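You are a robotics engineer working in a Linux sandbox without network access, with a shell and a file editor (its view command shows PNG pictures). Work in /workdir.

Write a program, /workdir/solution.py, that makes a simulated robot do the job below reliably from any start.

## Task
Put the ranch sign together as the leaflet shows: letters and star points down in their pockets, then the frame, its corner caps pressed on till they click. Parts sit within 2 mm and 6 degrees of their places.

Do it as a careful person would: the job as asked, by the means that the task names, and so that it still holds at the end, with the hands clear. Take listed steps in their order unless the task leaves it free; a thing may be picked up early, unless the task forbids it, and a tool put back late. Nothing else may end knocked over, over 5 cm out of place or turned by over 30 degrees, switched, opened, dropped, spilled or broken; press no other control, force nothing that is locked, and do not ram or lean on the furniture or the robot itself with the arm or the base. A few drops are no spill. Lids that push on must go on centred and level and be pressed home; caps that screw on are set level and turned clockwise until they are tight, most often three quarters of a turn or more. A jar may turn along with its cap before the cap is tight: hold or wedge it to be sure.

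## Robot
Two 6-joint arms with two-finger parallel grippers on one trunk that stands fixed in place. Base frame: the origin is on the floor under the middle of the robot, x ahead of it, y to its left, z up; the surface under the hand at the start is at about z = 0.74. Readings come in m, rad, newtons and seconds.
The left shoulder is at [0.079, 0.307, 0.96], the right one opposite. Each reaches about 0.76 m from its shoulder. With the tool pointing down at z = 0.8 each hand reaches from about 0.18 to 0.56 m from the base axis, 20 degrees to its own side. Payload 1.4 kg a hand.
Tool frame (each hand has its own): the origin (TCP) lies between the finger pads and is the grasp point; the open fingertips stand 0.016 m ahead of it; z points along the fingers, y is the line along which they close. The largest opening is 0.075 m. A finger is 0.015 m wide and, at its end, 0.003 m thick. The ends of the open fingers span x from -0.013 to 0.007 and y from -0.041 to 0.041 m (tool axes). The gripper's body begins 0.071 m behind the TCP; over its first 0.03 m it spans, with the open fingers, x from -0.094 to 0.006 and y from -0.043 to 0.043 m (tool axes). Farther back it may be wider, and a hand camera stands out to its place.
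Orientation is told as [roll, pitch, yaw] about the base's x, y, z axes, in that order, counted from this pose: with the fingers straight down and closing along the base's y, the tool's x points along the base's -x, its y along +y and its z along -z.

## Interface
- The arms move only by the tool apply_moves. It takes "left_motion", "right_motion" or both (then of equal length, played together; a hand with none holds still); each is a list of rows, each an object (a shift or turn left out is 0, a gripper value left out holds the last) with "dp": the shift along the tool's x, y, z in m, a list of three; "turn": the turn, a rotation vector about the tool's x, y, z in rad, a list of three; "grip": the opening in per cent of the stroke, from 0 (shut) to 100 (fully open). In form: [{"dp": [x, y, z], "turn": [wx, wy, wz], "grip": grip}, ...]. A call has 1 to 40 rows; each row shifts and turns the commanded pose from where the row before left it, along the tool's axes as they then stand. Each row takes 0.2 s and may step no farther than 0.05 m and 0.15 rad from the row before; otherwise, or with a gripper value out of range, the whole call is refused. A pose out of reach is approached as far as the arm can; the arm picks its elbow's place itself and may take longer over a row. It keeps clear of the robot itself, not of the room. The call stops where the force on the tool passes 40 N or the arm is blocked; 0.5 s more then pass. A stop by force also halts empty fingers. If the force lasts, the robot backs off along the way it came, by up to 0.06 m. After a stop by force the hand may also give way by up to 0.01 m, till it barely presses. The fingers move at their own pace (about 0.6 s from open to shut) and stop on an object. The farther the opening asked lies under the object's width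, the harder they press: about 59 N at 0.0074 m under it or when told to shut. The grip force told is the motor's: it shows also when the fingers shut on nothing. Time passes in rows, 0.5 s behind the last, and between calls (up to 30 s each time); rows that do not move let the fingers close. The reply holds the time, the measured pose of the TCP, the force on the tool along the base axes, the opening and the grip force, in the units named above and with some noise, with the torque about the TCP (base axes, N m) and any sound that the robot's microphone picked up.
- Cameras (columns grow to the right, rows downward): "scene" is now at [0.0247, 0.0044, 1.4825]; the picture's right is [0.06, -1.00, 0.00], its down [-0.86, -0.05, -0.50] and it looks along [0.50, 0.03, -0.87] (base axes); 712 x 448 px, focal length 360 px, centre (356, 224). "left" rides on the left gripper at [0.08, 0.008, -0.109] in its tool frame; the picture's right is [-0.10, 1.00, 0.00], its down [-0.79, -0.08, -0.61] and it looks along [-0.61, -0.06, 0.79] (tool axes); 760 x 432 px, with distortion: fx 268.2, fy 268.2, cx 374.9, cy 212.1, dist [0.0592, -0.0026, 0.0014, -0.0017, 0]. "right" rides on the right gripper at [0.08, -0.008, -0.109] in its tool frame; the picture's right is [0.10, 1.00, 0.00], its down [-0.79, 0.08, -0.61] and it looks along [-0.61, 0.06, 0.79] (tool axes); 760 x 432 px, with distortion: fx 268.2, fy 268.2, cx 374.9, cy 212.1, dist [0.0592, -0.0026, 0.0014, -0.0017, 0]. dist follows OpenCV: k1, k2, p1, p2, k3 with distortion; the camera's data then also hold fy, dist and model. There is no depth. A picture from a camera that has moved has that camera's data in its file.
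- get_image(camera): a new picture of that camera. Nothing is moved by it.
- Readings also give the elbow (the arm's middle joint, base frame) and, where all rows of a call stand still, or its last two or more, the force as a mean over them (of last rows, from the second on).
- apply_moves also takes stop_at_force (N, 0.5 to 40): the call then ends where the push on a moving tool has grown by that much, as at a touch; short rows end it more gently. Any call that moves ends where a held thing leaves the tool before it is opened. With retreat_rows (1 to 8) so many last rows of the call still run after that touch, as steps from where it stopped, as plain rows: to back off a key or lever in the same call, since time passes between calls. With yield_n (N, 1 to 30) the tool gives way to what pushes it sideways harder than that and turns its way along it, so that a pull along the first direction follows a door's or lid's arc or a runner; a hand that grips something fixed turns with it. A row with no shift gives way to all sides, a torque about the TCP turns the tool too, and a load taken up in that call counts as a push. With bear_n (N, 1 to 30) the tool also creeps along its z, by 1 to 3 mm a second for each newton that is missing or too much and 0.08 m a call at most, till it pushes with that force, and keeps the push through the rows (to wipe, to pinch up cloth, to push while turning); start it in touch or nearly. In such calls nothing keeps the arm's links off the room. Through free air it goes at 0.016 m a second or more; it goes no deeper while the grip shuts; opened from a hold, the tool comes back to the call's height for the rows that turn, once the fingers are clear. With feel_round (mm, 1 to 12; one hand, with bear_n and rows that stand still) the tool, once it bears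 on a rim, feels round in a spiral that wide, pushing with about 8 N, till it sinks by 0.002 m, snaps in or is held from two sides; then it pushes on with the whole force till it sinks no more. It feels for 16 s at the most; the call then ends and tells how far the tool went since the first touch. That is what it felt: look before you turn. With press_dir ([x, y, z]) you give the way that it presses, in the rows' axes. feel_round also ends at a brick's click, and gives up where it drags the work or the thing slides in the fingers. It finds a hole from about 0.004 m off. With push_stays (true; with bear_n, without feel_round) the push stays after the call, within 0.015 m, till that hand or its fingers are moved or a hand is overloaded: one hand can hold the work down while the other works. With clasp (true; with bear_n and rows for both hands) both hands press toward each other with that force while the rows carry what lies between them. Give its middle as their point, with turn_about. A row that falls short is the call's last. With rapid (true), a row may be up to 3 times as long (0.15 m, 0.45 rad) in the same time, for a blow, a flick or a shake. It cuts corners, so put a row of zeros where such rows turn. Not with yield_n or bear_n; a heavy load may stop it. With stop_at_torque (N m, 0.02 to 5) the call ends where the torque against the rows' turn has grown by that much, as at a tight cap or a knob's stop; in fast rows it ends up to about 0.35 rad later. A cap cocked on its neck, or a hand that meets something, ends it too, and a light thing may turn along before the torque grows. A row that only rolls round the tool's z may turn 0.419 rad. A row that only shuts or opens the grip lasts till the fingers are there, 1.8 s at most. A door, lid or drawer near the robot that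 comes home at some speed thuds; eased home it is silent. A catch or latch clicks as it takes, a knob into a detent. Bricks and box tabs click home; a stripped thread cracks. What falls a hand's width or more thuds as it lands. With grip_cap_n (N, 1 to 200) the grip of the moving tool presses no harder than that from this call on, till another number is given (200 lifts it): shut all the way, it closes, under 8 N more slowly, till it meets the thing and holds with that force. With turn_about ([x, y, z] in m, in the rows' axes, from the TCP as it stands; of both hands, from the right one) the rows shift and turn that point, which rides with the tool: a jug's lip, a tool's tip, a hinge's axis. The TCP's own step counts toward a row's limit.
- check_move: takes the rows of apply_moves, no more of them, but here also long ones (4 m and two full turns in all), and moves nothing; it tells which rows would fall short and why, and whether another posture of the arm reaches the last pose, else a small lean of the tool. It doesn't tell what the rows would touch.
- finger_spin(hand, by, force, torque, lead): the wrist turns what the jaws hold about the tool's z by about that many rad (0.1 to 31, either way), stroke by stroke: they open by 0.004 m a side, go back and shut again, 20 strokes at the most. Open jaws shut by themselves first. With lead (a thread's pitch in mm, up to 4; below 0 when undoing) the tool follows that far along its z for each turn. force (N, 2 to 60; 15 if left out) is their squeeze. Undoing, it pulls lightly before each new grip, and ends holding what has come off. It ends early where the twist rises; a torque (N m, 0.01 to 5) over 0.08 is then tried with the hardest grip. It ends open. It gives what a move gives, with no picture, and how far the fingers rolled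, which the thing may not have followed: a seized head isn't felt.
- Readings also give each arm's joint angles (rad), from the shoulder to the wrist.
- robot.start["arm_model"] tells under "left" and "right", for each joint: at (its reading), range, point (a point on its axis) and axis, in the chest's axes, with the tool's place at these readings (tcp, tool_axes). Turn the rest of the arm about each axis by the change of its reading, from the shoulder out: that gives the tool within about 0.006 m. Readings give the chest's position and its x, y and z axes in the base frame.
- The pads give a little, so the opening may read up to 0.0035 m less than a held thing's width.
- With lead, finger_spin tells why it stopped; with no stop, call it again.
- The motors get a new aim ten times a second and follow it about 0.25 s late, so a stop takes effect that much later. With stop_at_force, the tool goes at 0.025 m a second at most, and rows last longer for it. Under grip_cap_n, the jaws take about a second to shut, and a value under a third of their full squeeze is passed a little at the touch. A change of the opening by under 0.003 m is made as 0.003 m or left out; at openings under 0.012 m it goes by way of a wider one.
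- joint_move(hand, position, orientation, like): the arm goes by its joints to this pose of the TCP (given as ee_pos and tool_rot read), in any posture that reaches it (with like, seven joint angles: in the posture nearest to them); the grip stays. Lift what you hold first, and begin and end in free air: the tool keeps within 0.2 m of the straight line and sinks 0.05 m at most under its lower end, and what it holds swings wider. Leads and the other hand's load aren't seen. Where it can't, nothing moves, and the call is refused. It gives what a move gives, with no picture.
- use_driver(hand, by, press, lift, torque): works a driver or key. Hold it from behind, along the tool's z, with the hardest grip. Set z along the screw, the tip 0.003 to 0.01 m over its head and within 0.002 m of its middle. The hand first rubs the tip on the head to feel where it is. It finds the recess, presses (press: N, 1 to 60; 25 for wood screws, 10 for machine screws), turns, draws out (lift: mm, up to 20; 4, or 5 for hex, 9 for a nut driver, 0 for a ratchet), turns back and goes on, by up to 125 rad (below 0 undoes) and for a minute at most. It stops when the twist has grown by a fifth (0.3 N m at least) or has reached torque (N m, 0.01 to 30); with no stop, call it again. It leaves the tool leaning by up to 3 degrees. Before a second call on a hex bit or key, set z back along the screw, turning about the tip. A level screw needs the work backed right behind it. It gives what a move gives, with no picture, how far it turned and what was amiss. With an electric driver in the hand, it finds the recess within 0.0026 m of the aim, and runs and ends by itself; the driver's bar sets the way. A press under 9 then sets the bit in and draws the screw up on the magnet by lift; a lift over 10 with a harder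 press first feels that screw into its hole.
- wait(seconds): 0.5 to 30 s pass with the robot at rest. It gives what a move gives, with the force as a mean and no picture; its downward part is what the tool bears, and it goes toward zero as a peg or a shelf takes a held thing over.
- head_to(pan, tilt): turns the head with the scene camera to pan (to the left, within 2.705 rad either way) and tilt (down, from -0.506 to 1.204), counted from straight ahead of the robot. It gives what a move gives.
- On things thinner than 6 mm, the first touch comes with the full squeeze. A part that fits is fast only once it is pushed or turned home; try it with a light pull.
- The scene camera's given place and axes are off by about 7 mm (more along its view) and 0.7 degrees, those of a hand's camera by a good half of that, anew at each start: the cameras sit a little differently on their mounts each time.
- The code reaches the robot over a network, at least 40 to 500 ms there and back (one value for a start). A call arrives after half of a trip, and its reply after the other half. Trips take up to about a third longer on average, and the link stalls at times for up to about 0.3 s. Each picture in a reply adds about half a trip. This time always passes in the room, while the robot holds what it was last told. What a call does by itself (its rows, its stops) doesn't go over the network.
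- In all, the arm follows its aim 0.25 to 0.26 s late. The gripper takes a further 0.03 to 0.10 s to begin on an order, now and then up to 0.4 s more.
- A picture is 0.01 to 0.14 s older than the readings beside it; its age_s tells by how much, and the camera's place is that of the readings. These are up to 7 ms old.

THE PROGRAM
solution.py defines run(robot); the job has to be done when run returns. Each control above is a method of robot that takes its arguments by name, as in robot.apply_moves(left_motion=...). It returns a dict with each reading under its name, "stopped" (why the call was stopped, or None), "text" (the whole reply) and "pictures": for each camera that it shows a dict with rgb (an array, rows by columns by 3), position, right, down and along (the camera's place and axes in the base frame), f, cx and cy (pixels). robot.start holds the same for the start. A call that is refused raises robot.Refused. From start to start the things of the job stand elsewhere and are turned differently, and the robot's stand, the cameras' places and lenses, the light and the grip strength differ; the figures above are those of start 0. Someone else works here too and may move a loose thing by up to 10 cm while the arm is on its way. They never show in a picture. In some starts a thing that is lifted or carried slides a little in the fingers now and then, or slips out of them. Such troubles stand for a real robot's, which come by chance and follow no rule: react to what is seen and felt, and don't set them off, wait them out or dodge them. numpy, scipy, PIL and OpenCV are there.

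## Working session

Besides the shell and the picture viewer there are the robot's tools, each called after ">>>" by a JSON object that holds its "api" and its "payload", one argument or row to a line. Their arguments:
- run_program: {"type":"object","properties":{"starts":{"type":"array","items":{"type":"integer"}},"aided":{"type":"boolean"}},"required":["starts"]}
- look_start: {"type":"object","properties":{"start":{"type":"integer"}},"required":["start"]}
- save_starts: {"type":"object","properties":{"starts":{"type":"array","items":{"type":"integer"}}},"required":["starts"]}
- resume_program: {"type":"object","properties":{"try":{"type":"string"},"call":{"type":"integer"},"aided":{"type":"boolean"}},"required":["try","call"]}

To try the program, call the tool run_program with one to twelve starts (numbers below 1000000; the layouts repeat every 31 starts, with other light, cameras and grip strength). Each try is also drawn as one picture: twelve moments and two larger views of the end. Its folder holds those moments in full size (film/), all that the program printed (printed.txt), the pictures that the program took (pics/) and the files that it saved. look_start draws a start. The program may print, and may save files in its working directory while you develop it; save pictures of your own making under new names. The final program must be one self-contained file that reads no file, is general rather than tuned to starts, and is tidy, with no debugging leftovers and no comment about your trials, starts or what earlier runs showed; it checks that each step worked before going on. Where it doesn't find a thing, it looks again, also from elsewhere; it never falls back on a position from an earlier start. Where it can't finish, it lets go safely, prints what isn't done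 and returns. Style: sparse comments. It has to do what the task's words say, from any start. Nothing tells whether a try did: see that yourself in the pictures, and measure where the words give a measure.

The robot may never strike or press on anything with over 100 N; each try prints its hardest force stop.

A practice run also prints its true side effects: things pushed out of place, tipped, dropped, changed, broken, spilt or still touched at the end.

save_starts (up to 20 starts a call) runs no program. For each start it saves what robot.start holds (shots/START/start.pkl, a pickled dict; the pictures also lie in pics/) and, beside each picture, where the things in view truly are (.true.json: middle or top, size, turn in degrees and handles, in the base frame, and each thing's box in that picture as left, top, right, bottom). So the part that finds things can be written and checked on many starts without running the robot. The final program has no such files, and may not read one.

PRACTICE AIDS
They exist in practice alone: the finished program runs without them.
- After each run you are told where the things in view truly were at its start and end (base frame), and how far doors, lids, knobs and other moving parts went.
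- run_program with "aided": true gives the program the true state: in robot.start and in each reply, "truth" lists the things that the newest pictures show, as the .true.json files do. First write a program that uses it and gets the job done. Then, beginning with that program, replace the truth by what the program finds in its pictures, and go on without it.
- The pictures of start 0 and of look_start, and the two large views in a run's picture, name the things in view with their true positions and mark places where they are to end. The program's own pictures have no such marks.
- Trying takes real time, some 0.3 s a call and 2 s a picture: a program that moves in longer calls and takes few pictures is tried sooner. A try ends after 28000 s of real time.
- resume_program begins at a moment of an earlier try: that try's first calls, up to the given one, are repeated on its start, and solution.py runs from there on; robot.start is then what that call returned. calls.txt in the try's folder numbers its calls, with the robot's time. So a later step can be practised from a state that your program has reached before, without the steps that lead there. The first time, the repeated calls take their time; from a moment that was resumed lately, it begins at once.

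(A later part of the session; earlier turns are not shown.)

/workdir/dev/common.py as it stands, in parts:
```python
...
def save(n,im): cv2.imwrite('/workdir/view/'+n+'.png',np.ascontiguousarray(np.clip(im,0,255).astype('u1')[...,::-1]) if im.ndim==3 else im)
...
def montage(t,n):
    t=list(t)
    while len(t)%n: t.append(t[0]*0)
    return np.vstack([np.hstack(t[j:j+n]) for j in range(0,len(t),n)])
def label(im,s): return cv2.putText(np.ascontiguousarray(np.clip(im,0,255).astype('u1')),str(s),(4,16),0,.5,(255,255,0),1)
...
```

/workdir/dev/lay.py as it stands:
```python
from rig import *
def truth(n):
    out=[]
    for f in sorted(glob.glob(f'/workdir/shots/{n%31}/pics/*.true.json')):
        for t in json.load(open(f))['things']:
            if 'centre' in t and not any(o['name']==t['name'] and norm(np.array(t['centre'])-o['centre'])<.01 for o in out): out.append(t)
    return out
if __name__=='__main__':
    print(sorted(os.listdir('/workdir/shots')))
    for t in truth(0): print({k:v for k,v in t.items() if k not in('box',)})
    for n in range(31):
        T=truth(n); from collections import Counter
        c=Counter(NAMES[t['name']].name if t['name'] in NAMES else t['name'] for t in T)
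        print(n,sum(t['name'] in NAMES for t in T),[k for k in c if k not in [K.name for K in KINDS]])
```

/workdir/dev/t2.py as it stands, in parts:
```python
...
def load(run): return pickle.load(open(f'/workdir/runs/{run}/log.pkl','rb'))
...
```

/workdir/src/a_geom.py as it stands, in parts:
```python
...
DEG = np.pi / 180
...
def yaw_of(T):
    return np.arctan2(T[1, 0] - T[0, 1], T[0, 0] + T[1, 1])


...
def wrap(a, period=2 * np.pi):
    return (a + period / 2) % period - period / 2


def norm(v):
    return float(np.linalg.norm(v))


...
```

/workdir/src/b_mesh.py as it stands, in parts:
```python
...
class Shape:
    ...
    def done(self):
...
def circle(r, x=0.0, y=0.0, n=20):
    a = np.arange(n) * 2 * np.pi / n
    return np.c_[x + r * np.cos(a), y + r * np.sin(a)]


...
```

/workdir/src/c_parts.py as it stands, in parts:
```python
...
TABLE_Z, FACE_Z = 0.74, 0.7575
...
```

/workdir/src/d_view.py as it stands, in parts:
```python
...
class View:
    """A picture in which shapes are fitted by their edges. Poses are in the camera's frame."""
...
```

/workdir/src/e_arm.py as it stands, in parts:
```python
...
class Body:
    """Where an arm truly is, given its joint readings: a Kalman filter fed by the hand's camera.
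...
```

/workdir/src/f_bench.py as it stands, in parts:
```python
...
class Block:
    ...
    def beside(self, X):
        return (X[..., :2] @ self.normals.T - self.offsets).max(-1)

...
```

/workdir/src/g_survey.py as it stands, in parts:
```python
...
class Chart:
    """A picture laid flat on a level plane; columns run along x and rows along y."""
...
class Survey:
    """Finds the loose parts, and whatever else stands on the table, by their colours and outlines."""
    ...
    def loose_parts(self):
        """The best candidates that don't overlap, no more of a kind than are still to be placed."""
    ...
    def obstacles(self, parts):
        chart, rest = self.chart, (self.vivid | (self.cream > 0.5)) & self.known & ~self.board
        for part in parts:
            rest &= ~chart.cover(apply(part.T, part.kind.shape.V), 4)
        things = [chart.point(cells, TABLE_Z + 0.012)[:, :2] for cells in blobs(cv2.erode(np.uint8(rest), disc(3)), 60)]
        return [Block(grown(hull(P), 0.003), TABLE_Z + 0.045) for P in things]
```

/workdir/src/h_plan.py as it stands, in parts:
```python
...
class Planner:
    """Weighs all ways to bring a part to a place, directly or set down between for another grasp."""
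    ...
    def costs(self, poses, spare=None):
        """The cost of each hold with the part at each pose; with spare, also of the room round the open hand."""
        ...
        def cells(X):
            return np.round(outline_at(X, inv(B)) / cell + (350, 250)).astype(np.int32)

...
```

```bash
cd /workdir/runs; for r in 015_start35 015_start31 015_start43; do echo == $r; awk '/short rail|long rail|cap /{f=1} f' $r/out.txt | cut -c1-330 | head -60; done
```

```text
== 015_start35
358 short rail left lean 0 to 1 #172 b0.73/927 d2.2 p0.98/445 [1.3 2.7 0.5] #174 p0.81/409 [0. 0. 0.] miss [-1.5 -0.6 -1.3] w-0.7
  try 0 #177 b0.63/999 d1.9 h0.72 [-0.3 -0.2 -0.3 -0.4 -0.1 -0.3] (-2.8 0.6 -1.9) (-2.8 3.1 -3.0) (3.2 0.2 -9.8) (1.4 0.8 -8.9) (0.9 0.1 -25.2) end [ 0.9 0.6 -0.3 0. -0.2 0.3] HOME
#185 b0.66/1171 d1.5 s0.91/429 off 1.0 [ 0.8 -0.5 -0.8 0.1 -0.3 0. ]   LEFT True TRUTH z0.766 tilt 0
400 short rail left lean 10 to 0 #187 b0.00/0 p0.97/393 [ 1.9 2.8 -0.7] #189 p0.82/445 [ 0.2 0.2 -0.1] miss [-2.4 0.6 -1.6] w-0.9
  try 0 (via 21 0 ) #192 b0.61/915 d1.3 h0.51|0.51 [-0.9 -0.1 -0.3 -0.6 0.4 0.5] (-0.1 0.5 0.5) (-1.5 1.6 -0.5) (-3.6 1.0 -0.8) FAIL
  try 0 #198 b0.60/875 d0.8 h0.56|0.55 [-1.2 -0. -0.3 -0.3 2. 0.3] (-0.1 1.4 0.2) (-1.4 1.2 -1.6) (-2.5 0.5 -1.5) FAIL
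  try 0 #204 b0.60/875 d0.5 h0.56|0.56 [-1.6 0.1 -1.5 -0.6 2.8 0.1] (-1.1 1.3 0.2) (-2.7 0.7 -0.5) (-2.6 1.4 -0.7) FAIL
  try 0 #210 b0.60/869 d0.6 h0.56|0.57 [-1.8 0.1 -1.6 -0.6 3.6 0. ] (-0.0 -1.0 -0.4) (-1.0 -0.4 -0.7) (-2.8 1.1 -1.0) FAIL

TROUBLE the part doesn't go in
(via 21 0 ) look [0.382 0.051] 18 4 True []
507 short rail left lean 20 to 0 #221 b0.00/0 p0.99/373 [ 1.7 0.7 -0.3] #223 p0.79/409 [ 0.1 0.1 -0. ] miss [-0. 1. 0.8] w-0.9
  try 0 (via 21 0 ) #226 b0.63/877 d0.9 h0.62|0.62 [-1.3 0. -0.8 -0.6 -0.3 0.4] (0.6 1.8 -2.3) (-0.8 3.7 -2.9) (3.4 1.0 -11.4) (3.3 0.8 -11.6) (3.6 1.0 -24.7) end [ 3.6 1.7 1. 0.3 -0.7 0.4] HOME
#234 b0.55/865 d2.8 s0.93/329 off 1.9 [ 1.5 0.1 -0.8 0.3 0.2 0.1]   LEFT False TRUTH z0.766 tilt 0
550 long rail left lean 0 to 0 #236 b0.78/806 d1.8 p0.99/423 [ 0.9 1.8 -0.1] #238 p0.75/294 [0.1 0.1 0. ] miss [-0.7 -0.1 0.7] w-0.6
  try 0 (via 21 0 ) #241 b0.64/1097 d1.3 h0.69 [-0.3 -0.2 -0.4 -0.4 0.2 0.1] (-3.1 -1.5 -1.2) (-3.9 -1.5 -1.7) (-1.7 0.2 -2.6) FAIL
  try 0 #247 b0.63/1130 d2.3 h0.69 [-0.6 -0.1 -0.7 -0.3 2.3 0. ] (2.3 -0.0 -14.2) (-0.5 -0.2 -12.7) (0.2 0.4 -17.4) end [ 0.2 -0.2 -0.6 -0.1 -0.1 -0.2] HOME
#253 b0.72/1357 d1.2 s0.95/382 off 1.4 [ 0.2 -0.1 0. -0.2 -0.5 0. ]   LEFT True TRUTH z0.766 tilt 0
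602 long rail left lean 0 to 1 #255 b0.72/635 d1.0 p0.99/424 [ 0.7 3. -0.4] #257 p0.75/292 [-0. 0.2 -0.1] miss [ 0.7 -0.3 0.5] w-0.7
  try 0 #260 b0.57/983 d1.5 h0.74 [-0.1 -0.1 -1.4 0.1 0.1 -0.1] (-2.1 1.1 -2.1) (-0.7 1.7 -2.2) (1.3 0.5 -8.8) (-1.1 1.7 -6.5) (0.1 2.1 -9.7) end [ 0.1 2.2 7.3 0.2 -0.2 0. ] FAIL
  try 0 #268 b0.57/989 d1.1 h0.66 [-1. -0.1 -1.6 0.4 1.3 0. ] (-3.2 -2.2 -1.6) (-2.7 0.6 -1.8) (-1.8 -2.5 -2.0) FAIL
  try 0 #274 b0.60/973 d0.2 h0.71 [-0.9 -0.2 -1.8 -0.2 4. -0. ] (-1.9 0.7 -2.0) (-1.3 -0.4 -2.3) (-1.2 -2.0 -2.1) FAIL
  try 0 #280 b0.59/962 d0.7 h0.44|0.74 [-1.5 -0.1 -1.9 0.1 6.7 -0. ] (-0.4 2.3 -2.4) (-2.1 0.5 -2.7) (2.1 -0.0 -6.7) (-0.3 0.5 -7.6) (0.3 0.3 -14.7) end [0.3 0.8 1.6 0.1 0.1 0.2] HOME
#288 b0.57/982 d1.1 s0.78/329 off 0.6 [ 0.5 0.2 -0.9 0.1 -0.5 -0. ]   LEFT True TRUTH z0.766 tilt 0
716 cap right lean 0 to 1 #291 b0.64/998 d1.8 p1.00/50 [-0.7 0.2 -0. ] #293 p0.77/46 [ 0.2 -0.2 0. ] miss [-0.4 0.3 0.4] w-0.9
  try 1 #296 b0.64/1318 d0.3 h0.68 [-0.4 0.2 -0.8 -0. 0. 0. ] (1.2 1.5 -5.7) HEARD snap (2.8 0.8 -8.0) (1.0 1.1 -7.2) HOME
#302 b0.57/1197 d1.1 s1.00/53 off 1.3 [ 1.2 0.8 -0.4 -0. -0. -0. ]   LEFT True TRUTH z0.783 tilt 0
745 cap right lean 0 to 2 #304 b0.63/930 d1.1 p0.96/51 [ 0.5 0.1 -0. ] #306 p0.84/51 [ 0.1 -0. 0. ] miss [-2. -0.2 0.4] w-1.1
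  try 1 #309 b0.81/759 d3.5 h0.76 [-0.3 0.3 -0.5 -0.1 -0.1 -0.1] (0.1 0.8 -6.8) HEARD snap (2.6 0.9 -9.8) (1.1 1.2 -7.1) HOME
#315 b0.68/668 d2.7 s0.95/52 off 0.5 [ 0.4 -0. 0.2 0.2 0.1 0. ]   LEFT True TRUTH z0.783 tilt 0
771 cap right lean 20 to 0 (via 21 0 ) #317 b0.80/723 d0.4 p1.00/59 [-1.8 0.1 0. ] #319 p1.00/52 [ 0.1 0. -0. ] miss [-0.4 -0.3 -0.8] w-1.6
  try 0 #322 b0.42/579 d0.0 h0.77 [ 0.7 0.2 -1.2 -0.1 -0.8 0.1] (0.9 -1.1 -5.5) HEARD snap (-0.2 0.0 -9.1) (0.9 -0.8 -6.7) HOME
#328 b0.46/586 d2.9 s0.67/35 off 0.8 [ 0.1 -0.4 0.7 0.1 -0. -0. ]   LEFT True 
800 cap right lean 0 to None #330 b0.00/0 p0.88/44 [ 0.1 -2.2 0. ] #332 p0.53/29 [ 0.2 0.1 -0. ] miss [-1.1 1.2 -1.3] w-0.9
#335 b0.52/937 d1.1 h0.58|0.57 [ 0. 0.2 -0.4 -0.2 0.2 -0. ] down [ 0.3 -1.8 0.1 -0.2 -0.2 0.2]
824 cap left lean 0 to 3 #341 b0.62/1446 d1.6 p1.00/55 [-1. 0.9 -0. ] #343 p0.20/14 [0. 0. 0.] miss [ 1. 1.7 -3.2] -> [ 0.6 -0.2 0.2] w-0.9
  try 0 #348 b0.74/1152 d2.0 h0.65|0.65 [ 0. -0. -0.7 -0.1 0.2 -0. ] (0.9 0.5 -6.0) HEARD snap (1.7 -0.4 -8.3) (0.7 1.0 -7.1) HOME
#354 b0.58/1010 d0.9 s0.87/48 off 0.5 [0.2 0.3 0.6 0.4 0.1 0. ]   LEFT True 

real 1402 cpu 30 clock 864.4
== 015_start31
442 short rail left lean 0 to 1 #216 b0.80/842 d2.2 p0.97/421 [ 6.2 1.3 -0.5] #218 p0.96/409 [ 0.2 -0.1 -0.1] miss [-0.3 -0.8 -3.6] -> [0.3 0.2 0.9] w-0.9
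  try 0 #223 b0.76/1130 d1.9 h0.68 [ 0.5 0.6 -1.8 -0.8 -1.8 -0.5] (2.3 1.9 -2.9) (1.4 0.7 -8.1) (-0.1 1.6 -10.3) (0.8 1.2 -22.8) end [ 0.8 1.9 2. -0.1 -0.2 0.4] HOME
#230 b0.68/1142 d1.9 s0.90/364 off 0.8 [ 0.6 -0. -0.6 0.8 -0.1 -0.1]   LEFT True TRUTH z0.766 tilt 0
478 short rail left lean 10 to 0 #232 b0.75/947 d1.8 p0.97/399 [ 5.6 3.1 -0.8] #234 p0.84/408 [ 0.1 0.1 -0.1] miss [ 0.3 -0.3 -1.8] w-0.7
  try 0 #237 b0.69/1004 d2.7 h0.76 [ 0.2 0.4 -1.2 -0.9 -0.4 0.1] (1.6 -0.1 -3.7) (3.9 0.7 -5.1) (2.3 1.4 -11.6) (2.2 1.2 -24.9) end [ 2.2 1.6 0.9 0.3 -0.7 0.2] HOME
#244 b0.66/1019 d2.8 s0.92/322 off 1.6 [ 1.1 0.9 -0.8 0.3 0. 0. ]   LEFT False TRUTH z0.766 tilt 0
511 long rail left lean 0 to 1 #246 b0.83/555 d1.0 p0.99/353 [0.6 2.7 0.2] #248 p0.89/296 [0.1 0.3 0.1] miss [ 1. -1.4 -0.8] w-0.7
  try 0 #251 b0.68/972 d1.5 h0.61|0.61 [ 0.5 0.2 -0.1 -0.1 -0.1 -0.4] (0.7 -0.9 -12.3) (-2.4 -0.4 -10.6) (-2.0 -0.1 -16.1) end [-1.9 1.5 0.8 0.3 -0.2 0.6] HOME
#257 b0.72/1045 d2.9 s0.82/277 off 1.1 [-0.1 0.4 -0.5 0. 0. 0.2]   LEFT True TRUTH z0.766 tilt 0
540 long rail left lean 20 to 0 #259 b0.00/0 p0.98/396 [ 0.1 -0.3 -0.3] #261 p0.87/411 [-0. -0.1 -0.1] miss [ 2.1 -1. -1.5] w-0.7
  try 0 (via 21 0 ) #264 b0.66/1058 d4.3 h0.83 [-1.8 0. -0.2 -0.8 -0.1 -0.1] (1.1 2.2 -15.6) (-0.2 2.8 -13.9) (0.3 2.7 -14.9) end [ 0.3 3.3 2.4 0.6 -0.3 0.2] HOME
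#270 b0.57/912 d6.2 s0.95/359 off 6.9 [ 0.8 0.5 4.2 -0.4 -1. -0.1]   LEFT False TRUTH z0.770 tilt 5
571 cap left lean 41 to None #272 b0.23/139 d0.0 p0.98/49 [ 2.6 -1.2 0. ] #274 p0.14/5 [0. 0. 0.] miss [-0.8 -1.1 -3.3] -> [ 0. -0.6 0.2] w-1.2
#279 b0.70/1097 d0.5 h0.57|0.59 [ 1.5 0.2 0.2 0. -0.6 -0.2] down [-0.5 0.3 0.8 0.2 -0.3 -0.3]
593 cap left lean 0 to 0 #284 b0.65/1193 d0.4 p1.00/55 [2. 0.3 0. ] #286 p1.00/61 [ 0.2 -0. -0. ] miss [ 0.2 -0.3 -0.7] w-1.2
  try 0 #289 b0.61/1192 d2.4 h0.58|0.58 [ 0.5 0.1 -0.8 -0. 0.5 0. ] (0.3 -0.5 -6.0) HEARD snap (1.5 -0.6 -8.6) (0.2 -0.1 -7.2) HOME
#295 b0.56/1052 d0.8 s0.77/41 off 0.6 [ 0.6 0.2 0.1 0.1 0.1 -0. ]   LEFT True TRUTH z0.783 tilt 0
615 cap right lean 0 to 1 #298 b0.61/1000 d0.9 p1.00/40 [-0.6 -0.5 0. ] #300 p0.94/51 [ 0.1 -0.2 0. ] miss [-0.9 0.6 1.6] w-0.9
  try 0 #303 b0.45/823 d1.0 h0.90 [ 0.7 0. -1.6 0.1 0.3 0. ] (-1.1 -1.6 0.2) (0.8 0.1 -5.9) HEARD snap (2.0 -0.7 -9.2) (0.3 0.1 -8.0) HOME
#310 b0.49/978 d2.6 s1.00/47 off 0.5 [ 0.2 0.4 -0.4 0.2 -0.2 0. ]   LEFT True TRUTH z0.783 tilt 0
649 cap right lean 28 to 2 #312 b0.00/0 p0.86/48 [ 0.3 -0.3 -0. ] #314 p1.00/70 [-0.1 0. 0. ] miss [-1.4 0.3 0.2] w-1.4
  try 0 #317 b0.44/620 d2.4 h0.85 [-0.8 0.1 1.6 -0.1 -1.9 0.1] (1.6 0.9 -1.4) (3.1 0.9 -2.0) (3.0 0.6 -1.9) FAIL
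  try 0 #323 b0.46/650 d1.0 h0.82 [-0.7 0.1 1.6 -0.1 -2. 0.1] (2.5 1.0 -1.7) (1.7 1.7 -7.5) HEARD snap (0.4 1.9 -11.5) (1.6 1.2 -8.8) HOME
#330 b0.57/770 d3.7 s0.86/49 off 0.7 [-0.1 -0.5 0.7 -0.2 -0.2 0. ]   LEFT True 
699 cap right lean 0 to None #332 b0.79/93 d1.3 p0.98/44 [ 1.4 -0.5 -0. ] #334 p0.92/47 [-0. 0.5 -0. ] miss [-1.2 0.3 -1. ] w-1.2
#337 b0.61/1017 d0.6 h0.88 [ 0.1 0.1 -0.7 0.1 0.3 0. ] down [-1.6 -0.3 1.9 -0.2 0.3 0.1]
718 cap left lean 0 to 3 #343 b0.65/1138 d0.7 p1.00/56 [1.4 0.1 0. ] #345 p0.64/38 [ 0.1 -0.1 -0. ] miss [-0.5 0.3 -0.3] w-1.2
  try 1 #348 b0.65/694 d3.0 h0.52|0.52 [ 0.7 0.1 -1. -0.1 0.6 -0. ] (-2.1 -1.5 -7.5) HEARD snap (-1.5 -0.1 -11.3) (-2.9 -1.0 -7.2) HOME
#354 b0.51/573 d3.0 s0.89/49 off 0.6 [ 0.2 -0.6 -0.1 -0.2 -0. 0. ]   LEFT True TRUTH z0.783 tilt 0

real 1073 cpu 29 clock 752.2
== 015_start43
336 short rail right lean 0 to 0 #182 b0.64/639 d1.9 p0.92/422 [ 0.7 -1.8 0.1] #184 p0.76/330 [ 0.1 -0.4 -0.1] miss [-2.2 0.6 0. ] w-0.8
  try 0 #187 b0.60/1019 d1.0 h0.76 [-0.7 -0. 0.5 -0.5 -0.1 0.2] (-3.8 0.3 -1.7) (0.2 2.1 -1.9) (-4.5 -1.5 -2.4) FAIL
  try 0 #193 b0.58/985 d1.9 h0.70 [-0.9 -0.1 0.4 -0.5 0.3 0.2] (2.6 -0.5 -10.7) (-0.2 1.2 -9.1) (0.5 1.3 -25.7) end [ 0.5 1.2 -1.1 0.1 -0.1 -0. ] HOME
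#199 b0.57/1059 d1.6 s0.91/376 off 2.2 [ 1.4 0.9 -2.4 0.2 0.4 0.2]   LEFT False TRUTH z0.766 tilt 0
381 short rail left lean 0 to 1 #202 b0.91/372 d4.8 p0.99/462 [5.3 0.2 0.6] #204 p0.91/389 [0.3 0. 0.1] miss [-3.2 0.5 -2.3] -> [0.3 0.8 2.3] w-0.8
  try 0 #209 b0.60/1058 d1.2 h0.70 [ 0.2 0.1 -1.4 -0.4 -1.1 -0.5] (2.3 -0.8 -2.6) (1.6 0.8 -8.6) (-0.3 1.5 -8.9) (-0.2 1.3 -22.5) end [-0.2 1.8 1.9 0.2 0.1 0.3] HOME
#216 b0.56/1075 d2.2 s0.84/341 off 1.2 [ 0.4 0.1 -1.3 0.3 0.2 -0.2]   LEFT True TRUTH z0.766 tilt 0
418 long rail left lean 0 to 0 #218 b0.77/833 d1.8 p0.99/376 [ 1.8 2.4 -0.6] #220 p0.73/257 [ 0.2 0. -0.1] miss [-0.1 0.5 -0.5] w-0.5
  try 0 #223 b0.66/1211 d1.4 h0.60|0.59 [ 0.6 -0.2 0.5 0. 0.2 0.2] (-0.4 -1.0 -16.3) (-3.3 -1.0 -11.8) (-2.0 -0.4 -17.3) end [-2. 0.2 -1.2 0.1 0.2 0.2] HOME
#229 b0.71/1394 d3.3 s0.82/291 off 1.0 [ 0.8 -0.3 0.1 -0.1 -0.2 -0.1]   LEFT True TRUTH z0.766 tilt 0
445 long rail left lean 0 to 1 #231 b0.83/412 d0.4 p0.99/381 [-1. 4.1 -0.2] #233 p0.87/302 [ 0.1 0.2 -0.1] miss [-0.4 -2.9 -0.4] w-0.5
  try 0 #236 b0.59/1121 d1.1 h0.68 [-0.2 -0.2 -0.1 0.2 0.4 -0.8] (-3.5 -2.0 -2.5) (-1.7 -1.1 -2.9) (1.0 -0.7 -9.9) (-0.8 0.2 -7.4) (-0.5 0.5 -10.5) end [-0.5 1.9 6.2 0.4 -0.1 0.5] FAIL
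  try 0 #244 b0.59/1094 d2.2 h0.64|0.65 [-0.7 -0.2 -0.9 -0.1 1.1 -0.1] (-2.3 0.2 -2.4) (-0.2 1.1 -3.0) (-0.9 -1.0 -3.1) FAIL
  try 0 #250 b0.59/1117 d0.9 h0.72 [-1.1 -0.2 -0.6 -0. 4. 0. ] (-1.8 0.5 -3.7) (-0.5 2.1 -3.6) (-0.5 -1.6 -3.5) FAIL
  try 0 #256 b0.60/1120 d0.9 h0.72 [-1.7 -0.2 -0.9 -0.1 6.3 0. ] (-1.9 0.2 -2.8) (-1.3 0.7 -3.5) (1.8 -0.7 -7.8) (-0.1 -0.4 -8.4) (0.3 -0.4 -14.7) end [ 0.3 -0.4 2.2 -0.1 -0.1 0. ] HOME
#264 b0.59/1113 d1.3 s0.79/330 off 3.3 [-2.2 0.5 1.1 -0.1 -1. 0.1]   LEFT False TRUTH z0.770 tilt 4
552 cap right lean 0 to 1 #267 b0.00/0 p0.87/39 [-2.4 -0.8 0. ] #269 p0.52/30 [-0.4 0.1 0. ] miss [ 0.9 -1.6 0.2] w-1.1
  try 1 #272 b0.68/1220 d1.7 h0.87 [ 0.4 0.1 0.9 0.1 -0.1 -0.1] (-0.1 1.3 0.6) (0.0 1.6 0.8) (0.1 -1.9 1.4) FAIL
  try 0 #278 b0.48/849 d1.2 h0.89 [ 0.3 -0. 0.9 0. -0.2 0. ] (-3.8 6.2 1.4) (-1.8 1.8 0.5) (-1.9 -1.3 1.5) FAIL
  try 1 #284 b0.69/1280 d1.2 h0.90 [ 0.4 0.1 0.9 0.1 -0.2 -0.1] (-1.7 0.1 0.5) (-0.8 1.4 0.5) (0.2 -2.0 0.9) FAIL
  try 0 #290 b0.49/841 d1.0 h0.81 [ 0.6 -0. 0.5 0. 0.1 0. ] (-1.7 1.2 1.0) (-0.6 1.3 -4.6) HEARD snap (-0.7 0.5 -7.6) (-1.3 1.5 -6.4) HOME
#297 b0.57/1036 d1.1 s1.00/42 off 1.2 [ 0.6 1.1 -0.1 0.3 -0. 0. ]   LEFT True 
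645 cap right lean -30 to 2 #299 b0.60/437 d3.3 p1.00/42 [-1.3 -0.1 0. ] #301 p1.00/53 [ 0. -0.1 0. ] miss [-3.4 -0.3 2.1] -> [-0.8 0.2 0.3] w-1.7
  try 1 #306 b0.67/928 d2.5 h0.85 [-0.7 0.2 0.2 0. -0.4 -0. ] (0.3 0.5 -6.5) HEARD snap (2.2 -0.2 -12.0) (-0.2 0.7 -8.7) HOME
#312 b0.71/909 d1.2 s0.74/32 off 0.4 [-0.2 0.2 -0.3 -0.2 -0.3 0. ]   LEFT True TRUTH z0.783 tilt 0
671 cap right lean 35 to 0 (via 21 0 ) #314 b0.00/0 p0.93/53 [-3.2 0.7 -0. ] #316 p1.00/60 [ 0.2 0.6 -0. ] miss [-1.6 -2.5 0.8] -> [ 0.1 -1. 2.3] w-1.2
  try 0 (via 31 0 ) #321 b0.40/560 d0.0 h0.82 [-0.4 0.1 2.3 -0. -1.9 0.1] (1.1 -0.6 -3.8) (0.1 1.3 -2.5) (0.1 1.4 -2.5) FAIL
  try 1 HEARD snap #327 b0.40/630 d0.0 h0.48|0.66 [ 2. 0. 1. 0.2 -15.4 0.9] (0.0 1.1 -6.8) (-2.0 2.2 -10.6) STOP stopped in row 6 (right hand): the arm was blocked; the commanded pose is now the measured one

TROUBLE stopped in row 6 (right hand): the arm was blocked; the commanded pose is now the measured one
(via 21 0 ) STOP stopped in row 11 (right hand): the arm was blocked; the commanded pose is now the measured one
HEARD thud (resync [-21.8 -1.8 -53.3 5.4 -2.5 -3.6] )
look [0.402 0.055] 17 3 True []
718 cap right lean -15 to 0 #337 b0.44/179 d1.0 p0.90/45 [ 4.1 -8.1 -0. ] #339 p0.61/36 [-0.2 -0.7 0. ] miss [-1. 1.5 0.1] w-0.9
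  try 1 #342 b0.47/335 d3.6 h0.50|0.61 [ 5. -0.3 -3.4 -1.3 -6. -0.4] (13.3 4.7 14.9) (14.1 5.5 14.9) (14.0 5.5 14.9) FAIL
  try 1 #348 b0.40/281 d0.0 h0.74 [ 0.9 -0.4 -0.8 0.3 0.2 0.3] (10.8 8.4 16.0) (10.4 8.4 16.1) (10.0 8.8 16.0) FAIL
  try 1 #354 b0.43/287 d2.8 h0.67 [ 0.6 -0.4 -0.6 0.3 0.2 0.3] (7.6 19.1 7.5) (4.8 19.2 7.7) (2.5 17.9 7.7) FAIL
  try 1 #360 b0.49/273 d1.5 h0.82 [ 0.7 -0.3 -1.1 0.1 -0.2 0.1] (0.6 18.2 8.8) (0.5 17.3 8.1) (0.2 17.8 8.6) FAIL

TROUBLE the part doesn't go in
look [0.402 0.055] 17 3 True []
820 cap right lean 20 to 0 #371 b0.44/179 d1.6 p0.93/40 [ 1.6 -7.5 -0. ] #373 p0.79/52 [ 0.1 -0.6 0. ] miss [-1.2 1. -0.2] w-1.3
  try 0 #376 b0.15/214 d0.0 h0.78 [ 0.7 0.2 -1.6 -0.1 -0.3 0. ] (-0.2 -15.4 3.4) (3.5 -15.4 3.3) (4.8 -14.6 3.1) FAIL
  try 0 #382 b0.15/194 d0.0 h0.33|0.44 [ 3. 0.1 -6. 0.3 -2.5 -0.4] (11.5 -6.8 6.8) (12.4 -6.7 6.5) (13.4 -5.6 6.8) FAIL
  try 0 #388 b0.14/175 d0.0 h0.60|0.64 [-0.9 0.2 2.4 -0.1 0.2 0.2] (13.8 -4.4 5.0) (14.0 -3.7 4.9) (13.6 -3.0 5.1) FAIL
  try 0 #394 b0.13/161 d0.0 h0.67 [-1.4 0.1 3.2 -0. 0.1 0.1] (14.6 -4.0 4.5) (13.6 -3.4 4.4) (13.9 -3.0 4.3) FAIL

TROUBLE the part doesn't go in
look [0.402 0.055] 17 3 True []
923 cap right lean 28 to 0 #405 b0.45/189 d1.4 p0.83/44 [ 1.5 -6.2 -0. ] #407 p0.82/56 [ 0.2 -0.6 0. ] miss [-1.8 -0.1 1.9] w-1.3
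  try 0 #410 b0.26/380 d0.0 h0.64|0.71 [ 0.3 0.1 -1. -0.2 -1.2 0.2] (9.2 -6.2 3.3) (11.7 -4.3 3.3) (10.1 -4.9 3.2) FAIL
  try 0 #416 b0.25/334 d0.0 h0.76 [ 0.4 0.1 -1.4 -0.2 -1.3 0.2] (11.1 -3.5 3.5) (12.5 -2.1 3.8) (11.8 -4.0 3.7) FAIL
  try 0 #422 b0.25/331 d0.0 h0.77 [ 0.3 0.1 -1.3 -0.2 -1.5 0.2] (11.0 -3.5 3.4) (12.6 -1.4 3.5) (12.7 -1.4 3.7) FAIL
  try 0 #428 b0.26/337 d0.0 h0.76 [ 0.4 0.1 -1.3 -0.2 -2.2 0.2] (11.8 -2.3 3.5) (12.9 -0.6 3.5) (11.9 -2.4 3.5) FAIL

TROUBLE the part doesn't go in
look [0.402 0.055] 17 3 True []
1026 cap right lean -30 to 0 #439 b0.49/253 d0.9 p0.83/34 [ 1.5 -7. -0. ] #441 p0.88/44 [-0.1 -0.6 0. ] miss [-1.1 1.5 0. ] w-1.1
  try 1 #444 b0.61/383 d2.9 h0.60|0.68 [-0. 0.2 -0.6 -0.1 -0. -0.2] (2.9 16.3 5.0) (4.4 16.4 3.0) (4.1 16.0 2.3) FAIL
  try 0 #450 b0.59/784 d10.4 h0.72 [ 0.3 0.4 -0.5 -0.1 -0.9 -0.3] (-5.2 16.6 12.4) (5.0 20.4 3.6) (3.1 20.9 2.4) FAIL
```

View /workdir/runs/015_start35/film.png

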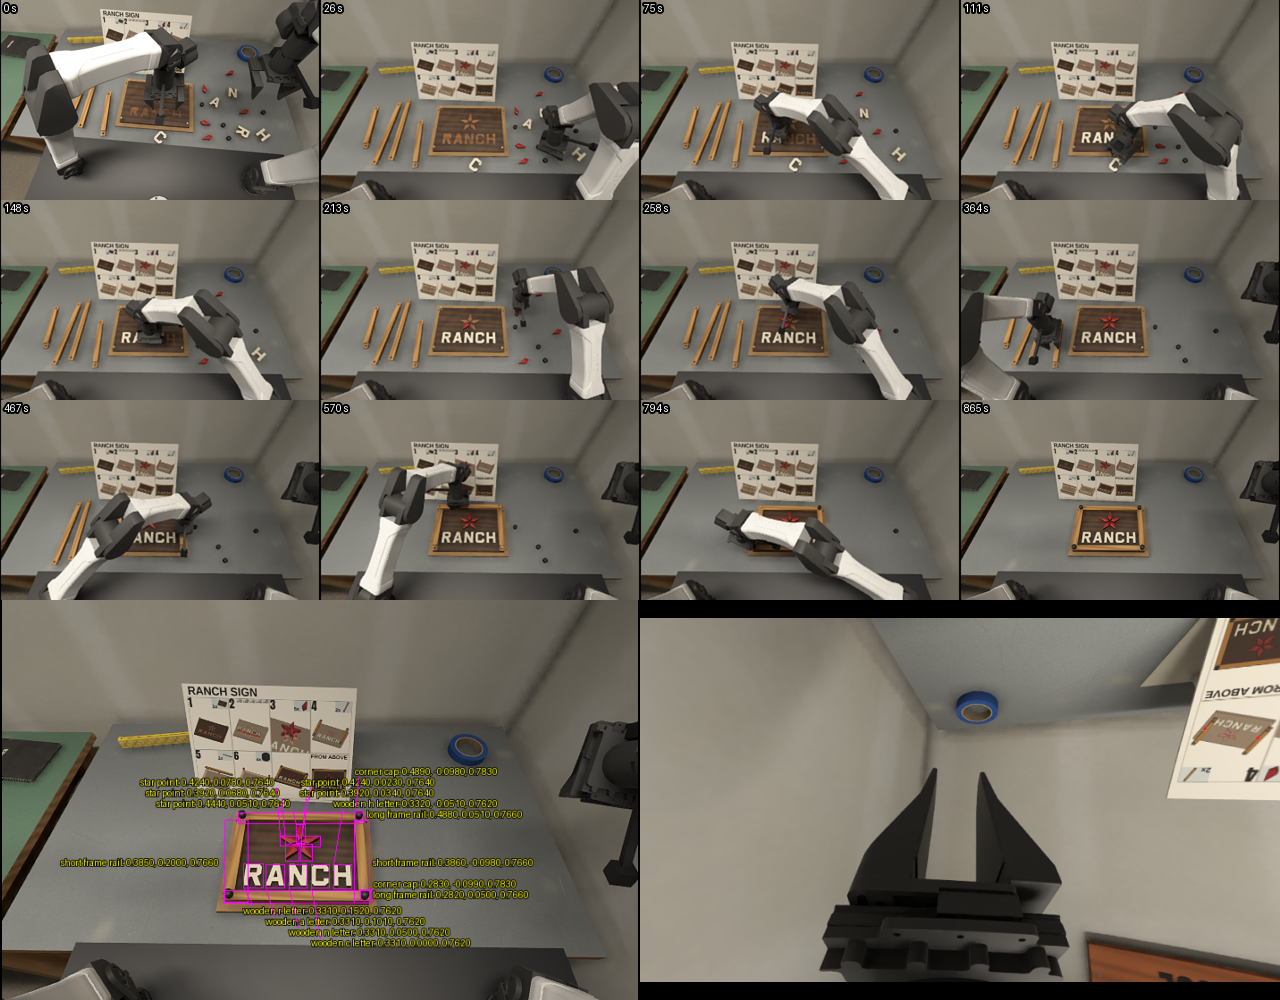

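```bash
cd /workdir/dev; grep -c "left the tool" ../runs/01[2-5]*/out.txt; time python p1.py surveys.pkl
```

```text
../runs/012_start13/out.txt:0
../runs/012_start24/out.txt:0
../runs/012_start3/out.txt:0
../runs/012_start4/out.txt:0
../runs/013_start0/out.txt:2
../runs/013_start3/out.txt:0
../runs/013_start4/out.txt:2
../runs/014_start0/out.txt:2
../runs/014_start19/out.txt:1
../runs/014_start4/out.txt:1
../runs/015_start31/out.txt:0
../runs/015_start35/out.txt:0
../runs/015_start43/out.txt:0
../runs/015_start44/out.txt:2
../runs/015_start55/out.txt:0
../runs/015_start59/out.txt:0
0 [0.48 0.11] 23 2s R:R0L0 A:R10L0 N:R28 C:L0 H:R10 st:R20L0 st:L20 st:NONE(take inf put 0.0 r0.657) st:R0L0 st:R41L10 sh:L0 sh:L10 lo:L0 lo:L20b3 ca:L41(6) ca:R0 ca:R35 ca:R0L-15
4 [0.38 0.05] 18 1s R:R20 A:R0 N:R0 C:L-30L0 H:R0 st:R0 st:R20 st:R20 st:R10 st:R20 sh:L-15 sh:L10 lo:L0 lo:L0 ca:R0 ca:R0 ca:R-15
11 [0.48 0.11] 23 1s R:R0L0 A:R28L0 N:R28 C:L0 H:R10 st:L0 st:R0L20 st:NONE(take inf put 0.1 r0.741) st:R28L0 st:R0L10 sh:L0 sh:L20 lo:L10 lo:L20b3 ca:R-15 ca:L-15 ca:R35 ca:R0L-15
12 [0.38 0.05] 18 1s R:R20 A:R0 N:R0 C:R0 H:R0 st:R10 st:L20 st:R-30 st:R20 st:R28L0 sh:R0 sh:L0 lo:L0 lo:L0 ca:R0 ca:R35 ca:R0
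17 [0.49 0.2 ] 22 1s R:R0L0 A:L28 N:L10 C:L0 H:R20 st:L10 st:NONE(take inf put 0.1 r0.734) st:L0 st:R0L10 st:R0L10 sh:L0 sh:L20 lo:L10 lo:L0b5 ca:R35 ca:R35L0 ca:R0L-15 ca:R41
19 [0.49 0.  ] 18 1s R:R35 A:L0 N:R41R10 C:R0 H:R0 st:R28 st:NONE(take inf put 0.8 r0.739) st:R28 st:R35 sh:L0 sh:L20R0 lo:L0 lo:L35b5 ca:R0 ca:R20 ca:NONE(take inf put 0.0 r0.689) ca:R0L28
2 [0.44 0.05] 20 2s R:R28 A:R10 N:R10 C:R0 H:R0 st:L0 st:R0L10 st:R-30L10 st:NONE(take inf put 0.1 r0.712) st:R20 sh:L0 sh:L20 lo:L0 lo:L10 ca:R0 ca:R-15 ca:R28 ca:R0L0
26 [0.48 0.1 ] 21 1s R:R20L-15 A:R28 N:R28 C:L0 H:R10 st:L0 st:L20 st:R0L10 st:R0L20 st:NONE(take inf put 1.7 r0.699) sh:L0 sh:L20 lo:L0 lo:L20b3 ca:R0 ca:L28 ca:R46 ca:R46L-15
6 [0.49 0.  ] 18 1s R:NONE(take inf put 0.0 r0.710) A:NONE(take inf put 0.0 r0.663) N:R10 C:R0 H:R0 st:R28 st:R28 st:R28 st:R28 st:R28 sh:L0 sh:L0R0 lo:L0 lo:L28b5 ca:R35 ca:R0 ca:R41 ca:R0L20
7 [0.55 0.11] 23 1s R:R20L0 A:R20L0 N:L10 C:L10 H:NONE(take inf put 0.4 r0.646) st:R35L28 st:R10L-30 st:R0L28 st:NONE(take inf put 1.8 r0.728) st:R0L28 sh:L10 sh:L28 lo:L10 lo:NONE(take inf put 6.4 r0.699) ca:R0 ca:R-15L0 ca:R41 ca:R35L35
18 [0.48 0.17] 21 2s R:R0L0 A:L10 N:R35 C:L0 H:NONE(take inf put 0.0 r0.686) st:R20L0 st:L10 st:R0L0 st:R0L10 st:R0L10 sh:L0 sh:L10 lo:L10 lo:L10b3 ca:R35 ca:L-15 ca:L28 ca:NONE(take inf put 1.2 r0.713)
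29 [0.49 0.1 ] 22 2s R:NONE(take inf put 0.0 r0.700) N:R28 C:R20 H:R10 st:R10L0 st:L20 st:R28L20 st:R10L0 st:R20L20 sh:L0 sh:L20 lo:L0 lo:L20b5 ca:R0 ca:R28 ca:R0L0 ca:R0L-15
3 [ 0.43 -0.01] 20 1s R:R20 A:R0 N:R0 C:R10 H:R0 st:R0 st:R20 st:R0 st:NONE(take inf put 0.4 r0.658) st:R28L10 sh:L0 sh:L0R0 lo:L0 lo:L20 ca:R0 ca:R0 ca:R20 ca:R0L0
24 [0.39 0.01] 20 1s R:R10 A:R0 N:R0 C:R-30 H:R0 st:R-15 st:R10 st:R10 st:R20 st:R0R10 sh:L-15 sh:L10b-3 lo:L0 lo:L0 ca:R20 ca:R0 ca:R20 ca:R20L0
28 [0.43 0.  ] 19 1s A:R0 N:R35 C:R0 H:R0 st:R28 st:R20 st:R35 st:R0 st:R20R20 sh:L0 sh:L28 lo:L0 lo:L20 ca:R0 ca:R0 ca:R-15 ca:R0L0
13 [0.39 0.05] 19 1s R:R-30 A:R0 N:R0 C:R0R0 H:R0 st:R-30 st:R20 st:R0 st:R20 st:R20L-15 sh:L0 sh:L10 lo:L0 lo:L0 ca:R0 ca:R0 ca:R-15
real	0m37.714s
user	0m37.442s
sys	0m0.200s
```

```bash
cd /workdir/dev; cat rig.py | head -30; cat lay2.py; python - <<'E'
import pickle
L=pickle.load(open('layouts.pkl','rb')); print(type(L)); 
k=list(L)[0]; print(k, L[k] if not isinstance(L,list) else L[0])
E
```

```text
from common import *
class Logged:
    def __init__(s,robot):
        s.robot,s.log,s.t0,s.tag=robot,[],time.time(),''; s.start=robot.start; s.Refused=robot.Refused; s.extra=lambda:None
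    def __getattr__(s,name):
        def f(**k):
            r=getattr(s.robot,name)(**k)
            s.log.append(dict(name=name,args=k,reply=r,tag=s.tag,extra=s.extra()))
            if r.get('stopped'): print('   STOP',r['stopped'][:150])
            if r.get('sound'): print('   SOUND',r['sound'])
            return r
        return f
    def save(s):
        pickle.dump(s.log,open('log.pkl','wb')); print('real',round(time.time()-s.t0),'cpu',round(time.process_time()))
NAMES={'wooden %s letter'%k.name.lower():k for k in LETTER_KINDS}; NAMES.update({'star point':STAR,'short frame rail':SHORT,'long frame rail':LONG,'corner cap':CAP})
def rectify(v,cam,z,x0,x1,y0,y1,cell):
    X,Y=np.meshgrid(np.arange(x0,x1,cell),np.arange(y0,y1,cell))
    P=apply(inv(cam),np.stack([X,Y,np.full(X.shape,z)],-1)); uv=v.project(P)
    return v.read(uv),v.inside(uv)&(P[...,2]>0)
PARK={'left':tool([.2,.5,.95],0.9),'right':tool([.26,-.38,.95],-.3)}
def mmdeg(T): return (to_vec(T)/spread(1,1,1,1,1,1)).round(1)
def setup(robot,sides=('right',)):
    link=Link(robot); arms={h:Arm(link,h) for h in PARK}
    for h in arms: arms[h].jump(PARK[h])
    link.call('head_to',pan=0.,tilt=.95); v=link.picture('scene'); cam=v.told
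    im,ok=rectify(v,cam,FACE_Z,.25,.75,-.25,.45,.004)
    r,g,b=np.moveaxis(im,-1,0); m=((r>1.3*b)&(r>1.12*g)&ok).astype('f4')
    sc=cv2.blur(m,(66,89),borderType=0); j,i=np.unravel_index(sc.argmax(),sc.shape)
    bench=Bench(flat(round((.25+i*.004-.385)/.05)*.05+.385,round((-.25+j*.004)/.05)*.05,FACE_Z,-np.pi/2))
    seen=[]
from lay import *
out={}
for n in range(31):
    st=pickle.load(open(f'/workdir/shots/{n}/start.pkl','rb')); s=Survey(View(st['pictures']['scene']))
    if s.camera is None: print(n,'no board'); continue
    P=s.loose_parts(); O=s.obstacles(P); B=s.bench.board
    snap=np.array([round((B[0,3]-.385)/.05)*.05+.385,round(B[1,3]/.05)*.05]); d=snap-B[:2,3]
    parts=[(NAMES[t['name']].name,*t['centre'][:2],t['yaw']*DEG) for t in truth(n)]
    for q in P:
        if q.kind is CAP and q.score>.75 and sum(p[0]=='cap' for p in parts)<4 and all(norm(q.T[:2,3]+d-p[1:3])>.02 for p in parts): parts.append(('cap',*(q.T[:2,3]+d),0))
    out[n]=dict(board=snap,parts=parts,others=[b.__dict__ for b in O if b.slope is not None or b.middle[0]>snap[0]+.25])
    far=[(p[0],np.round(p[1:3],3).tolist(),round(p[3]/DEG),round(norm(np.array(p[1:3])-(.06,-.3)),3),round(norm(np.array(p[1:3])-(.06,.3)),3)) for p in parts if min(norm(np.array(p[1:3])-(.06,s*.3)) for s in(-1,1))>.66]
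    print(n,snap.round(3),len(parts),len(out[n]['others']),s.leaflet is not None,*far)
pickle.dump(out,open('layouts.pkl','wb'))
<class 'dict'>
0 {'board': array([0.485, 0.1  ]), 'parts': [('R', 0.388, -0.305, -0.4886921905584123), ('A', 0.414, -0.158, 2.059488517353309), ('N', 0.496, -0.222, 3.07177948351002), ('C', 0.298, 0.012, -1.6929693744344996), ('H', 0.301, -0.388, 2.6179938779914944), ('star point', 0.457, -0.311, -0.4363323129985824), ('star point', 0.548, -0.117, -1.5882496193148399), ('star point', 0.667, -0.356, 0.4537856055185257), ('star point', 0.335, -0.142, -1.0297442586766545), ('star point', 0.688, -0.119, 2.827433388230814), ('short rail', 0.525, 0.33, 3.141592653589793), ('long rail', 0.531, 0.471, 0.12217304763960307), ('short rail', 0.501, 0.373, 0.017453292519943295), ('long rail', 0.551, 0.616, -2.827433388230814), ('cap', 0.672, 0.037, 2.7401669256310974), ('cap', 0.493, -0.39, 1.1519173063162575), ('cap', np.float64(0.31058627385384346), np.float64(-0.23052141485051014), 0)], 'others': [{'normals': array([[ 0.98994949,  0.14142136],
       [ 0.98994949,  0.14142136],
       [ 0.98639392,  0.16439899],
       [ 0.        ,  1.        ],
       [-0.4472136 ,  0.89442719],
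       [-0.4472136 ,  0.89442719],
       [-0.6401844 ,  0.76822128],
       [-0.70710678,  0.70710678],
       [-0.89442719,  0.4472136 ],
       [-1.        , -0.        ],
       [-0.99589321, -0.09053575],
       [-0.99388373, -0.11043153],
       [-0.98913158, -0.14703307],
       [-0.98058068, -0.19611614],
       [ 0.        , -1.        ],
       [ 0.31622777, -0.9486833 ],
       [ 0.35897908, -0.93334561],
       [ 0.37139068, -0.92847669],
       [ 0.4472136 , -0.89442719],
       [ 1.        , -0.        ]]), 'offsets': array([ 0.98722788,  0.98722788,  0.99984229,  0.71650869,  0.24698642,
        0.24698642, -0.00989862, -0.10837368, -0.44308558, -0.83460003,
       -0.89137263, -0.90247425, -0.92133584, -0.93728277, -0.46065383,
       -0.16169422, -0.11678714, -0.10318005, -0.01708715,  0.92722338]), 'top': 0.77, 'slope': None, 'middle': array([0.87557032, 0.5974032 ]), 'radius': np.float64(0.1372623920756268)}, {'normals': array([[ 0.4472136 ,  0.89442719],
       [ 0.40613847,  0.91381155],
       [ 0.37955636,  0.92516862],
       [ 0.35112344,  0.93632918],
       [ 0.        ,  1.        ],
       [-0.51449576,  0.85749293],
       [-0.6       ,  0.8       ],
       [-0.70710678,  0.70710678],
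       [-0.78086881,  0.62469505],
       [-0.85749293,  0.51449576],
       [-0.9701425 ,  0.24253563],
       [ 0.        , -1.        ]]), 'offsets': array([-0.05108016, -0.09911435, -0.12843063, -0.15669238, -0.46440072,
       -0.79526359, -0.83317044, -0.86930459, -0.88436733, -0.88457001,
       -0.82562633,  0.53082642]), 'top': 0.77, 'slope': None, 'middle': array([ 0.79657696, -0.49478997]), 'radius': np.float64(0.15510162243562298)}, {'normals': array([[ 0.99747929,  0.07095825],
       [-0.07095825,  0.99747929],
       [-0.99747929, -0.07095825],
       [ 0.07095825, -0.99747929]]), 'offsets': array([ 0.98427374,  0.35190048, -0.73427374,  0.07813161]), 'top': np.float64(1.0002589408676972), 'slope': (array([-0.8630088 , -0.06139235,  0.50144471]), np.float64(-0.2592169859827703)), 'middle': array([0.84739467, 0.19751195]), 'radius': np.float64(0.24871047180358635)}]}
```

```bash
cd /workdir/dev; cat > n1.py <<'E'
from lay import *
from collections import Counter
class FakeArm:
    def __init__(s,side): s.side=side; s.sign=1 if side=='left' else -1; s.body=Body(s.sign)
S=pickle.load(open('surveys.pkl','rb')); done=set(); arms=[FakeArm('left'),FakeArm('right')]; T=[]
for k,p in S.items():
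    n=int(k.split('start')[1])%31
    if n in done: continue
    done.add(n); s=Survey(View(p)); b=s.bench; b.parts=[q for q in s.loose_parts() if q.score>.7]; b.others=s.obstacles(b.parts)
    ch=Chart(s.view,s.camera,(.2,-.6),(.95,.75),TABLE_Z+.01,.003); im=ch.rgb.clip(0,255).astype('u1').copy(); bad=0
    for part in b.parts:
        P=Planner(b,arms,part,Counter())
        if np.isfinite(P.taking.min()): continue
        bad=1; c=P.costs(P.starts); r=[norm(part.T[:2,3]-a.body.shoulder[:2]) for a in arms]; a=arms[int(np.argmin(r))]; d=part.T[:2,3]-a.body.shoulder[:2]
        print(n,part.kind.name,part.T[:2,3].round(3),a.side,'r %.3f'%min(r),'rel yaw',round(wrap(yaw_of(part.T)-np.arctan2(d[1],d[0]))/DEG),'reach only %.1f'%c.min(),'leaflet gap %.3f'%b.leaflet.beside(part.T[:3,3]))
        cv2.circle(im,tuple(ch.cells(part.T[:3,3]+(0,0,.01)).astype(int).tolist()),14,(255,0,255),1)
    for a in arms: cv2.circle(im,tuple(((a.body.shoulder[:2]-ch.low)/.003).astype(int).tolist()),int(.65/.003),(0,255,255),1)
    if bad: T.append(label(np.transpose(im,(1,0,2))[::-1,::-1],n))
save('a',montage(T,3))
E
python n1.py
```

```text
0 star point [ 0.687 -0.103] right r 0.657 rel yaw 140 reach only inf leaflet gap 0.073
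11 star point [ 0.788 -0.164] right r 0.741 rel yaw 87 reach only inf leaflet gap 0.059
17 star point [0.733 0.007] left r 0.734 rel yaw -89 reach only inf leaflet gap 0.061
19 star point [ 0.791 -0.193] right r 0.739 rel yaw -1 reach only inf leaflet gap 0.062
19 cap [ 0.749 -0.285] right r 0.689 rel yaw -1 reach only inf leaflet gap 0.155
2 star point [ 0.767 -0.221] right r 0.712 rel yaw 16 reach only inf leaflet gap 0.086
26 star point [ 0.756 -0.361] right r 0.699 rel yaw 73 reach only inf leaflet gap 0.283
6 A [ 0.701 -0.469] right r 0.663 rel yaw -23 reach only inf leaflet gap 0.319
6 R [ 0.769 -0.336] right r 0.710 rel yaw 175 reach only inf leaflet gap 0.179
7 H [ 0.698 -0.396] right r 0.646 rel yaw 144 reach only 0.4 leaflet gap 0.295
7 star point [ 0.777 -0.173] right r 0.728 rel yaw -63 reach only inf leaflet gap 0.075
7 long rail [0.69  0.602] left r 0.699 rel yaw 114 reach only inf leaflet gap 0.271
18 H [ 0.734 -0.173] right r 0.686 rel yaw 132 reach only inf leaflet gap 0.156
18 cap [ 0.736 -0.073] right r 0.713 rel yaw -19 reach only inf leaflet gap 0.058
29 R [ 0.745 -0.158] right r 0.700 rel yaw -162 reach only inf leaflet gap 0.074
3 star point [ 0.713 -0.378] right r 0.658 rel yaw -1 reach only inf leaflet gap 0.127
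```

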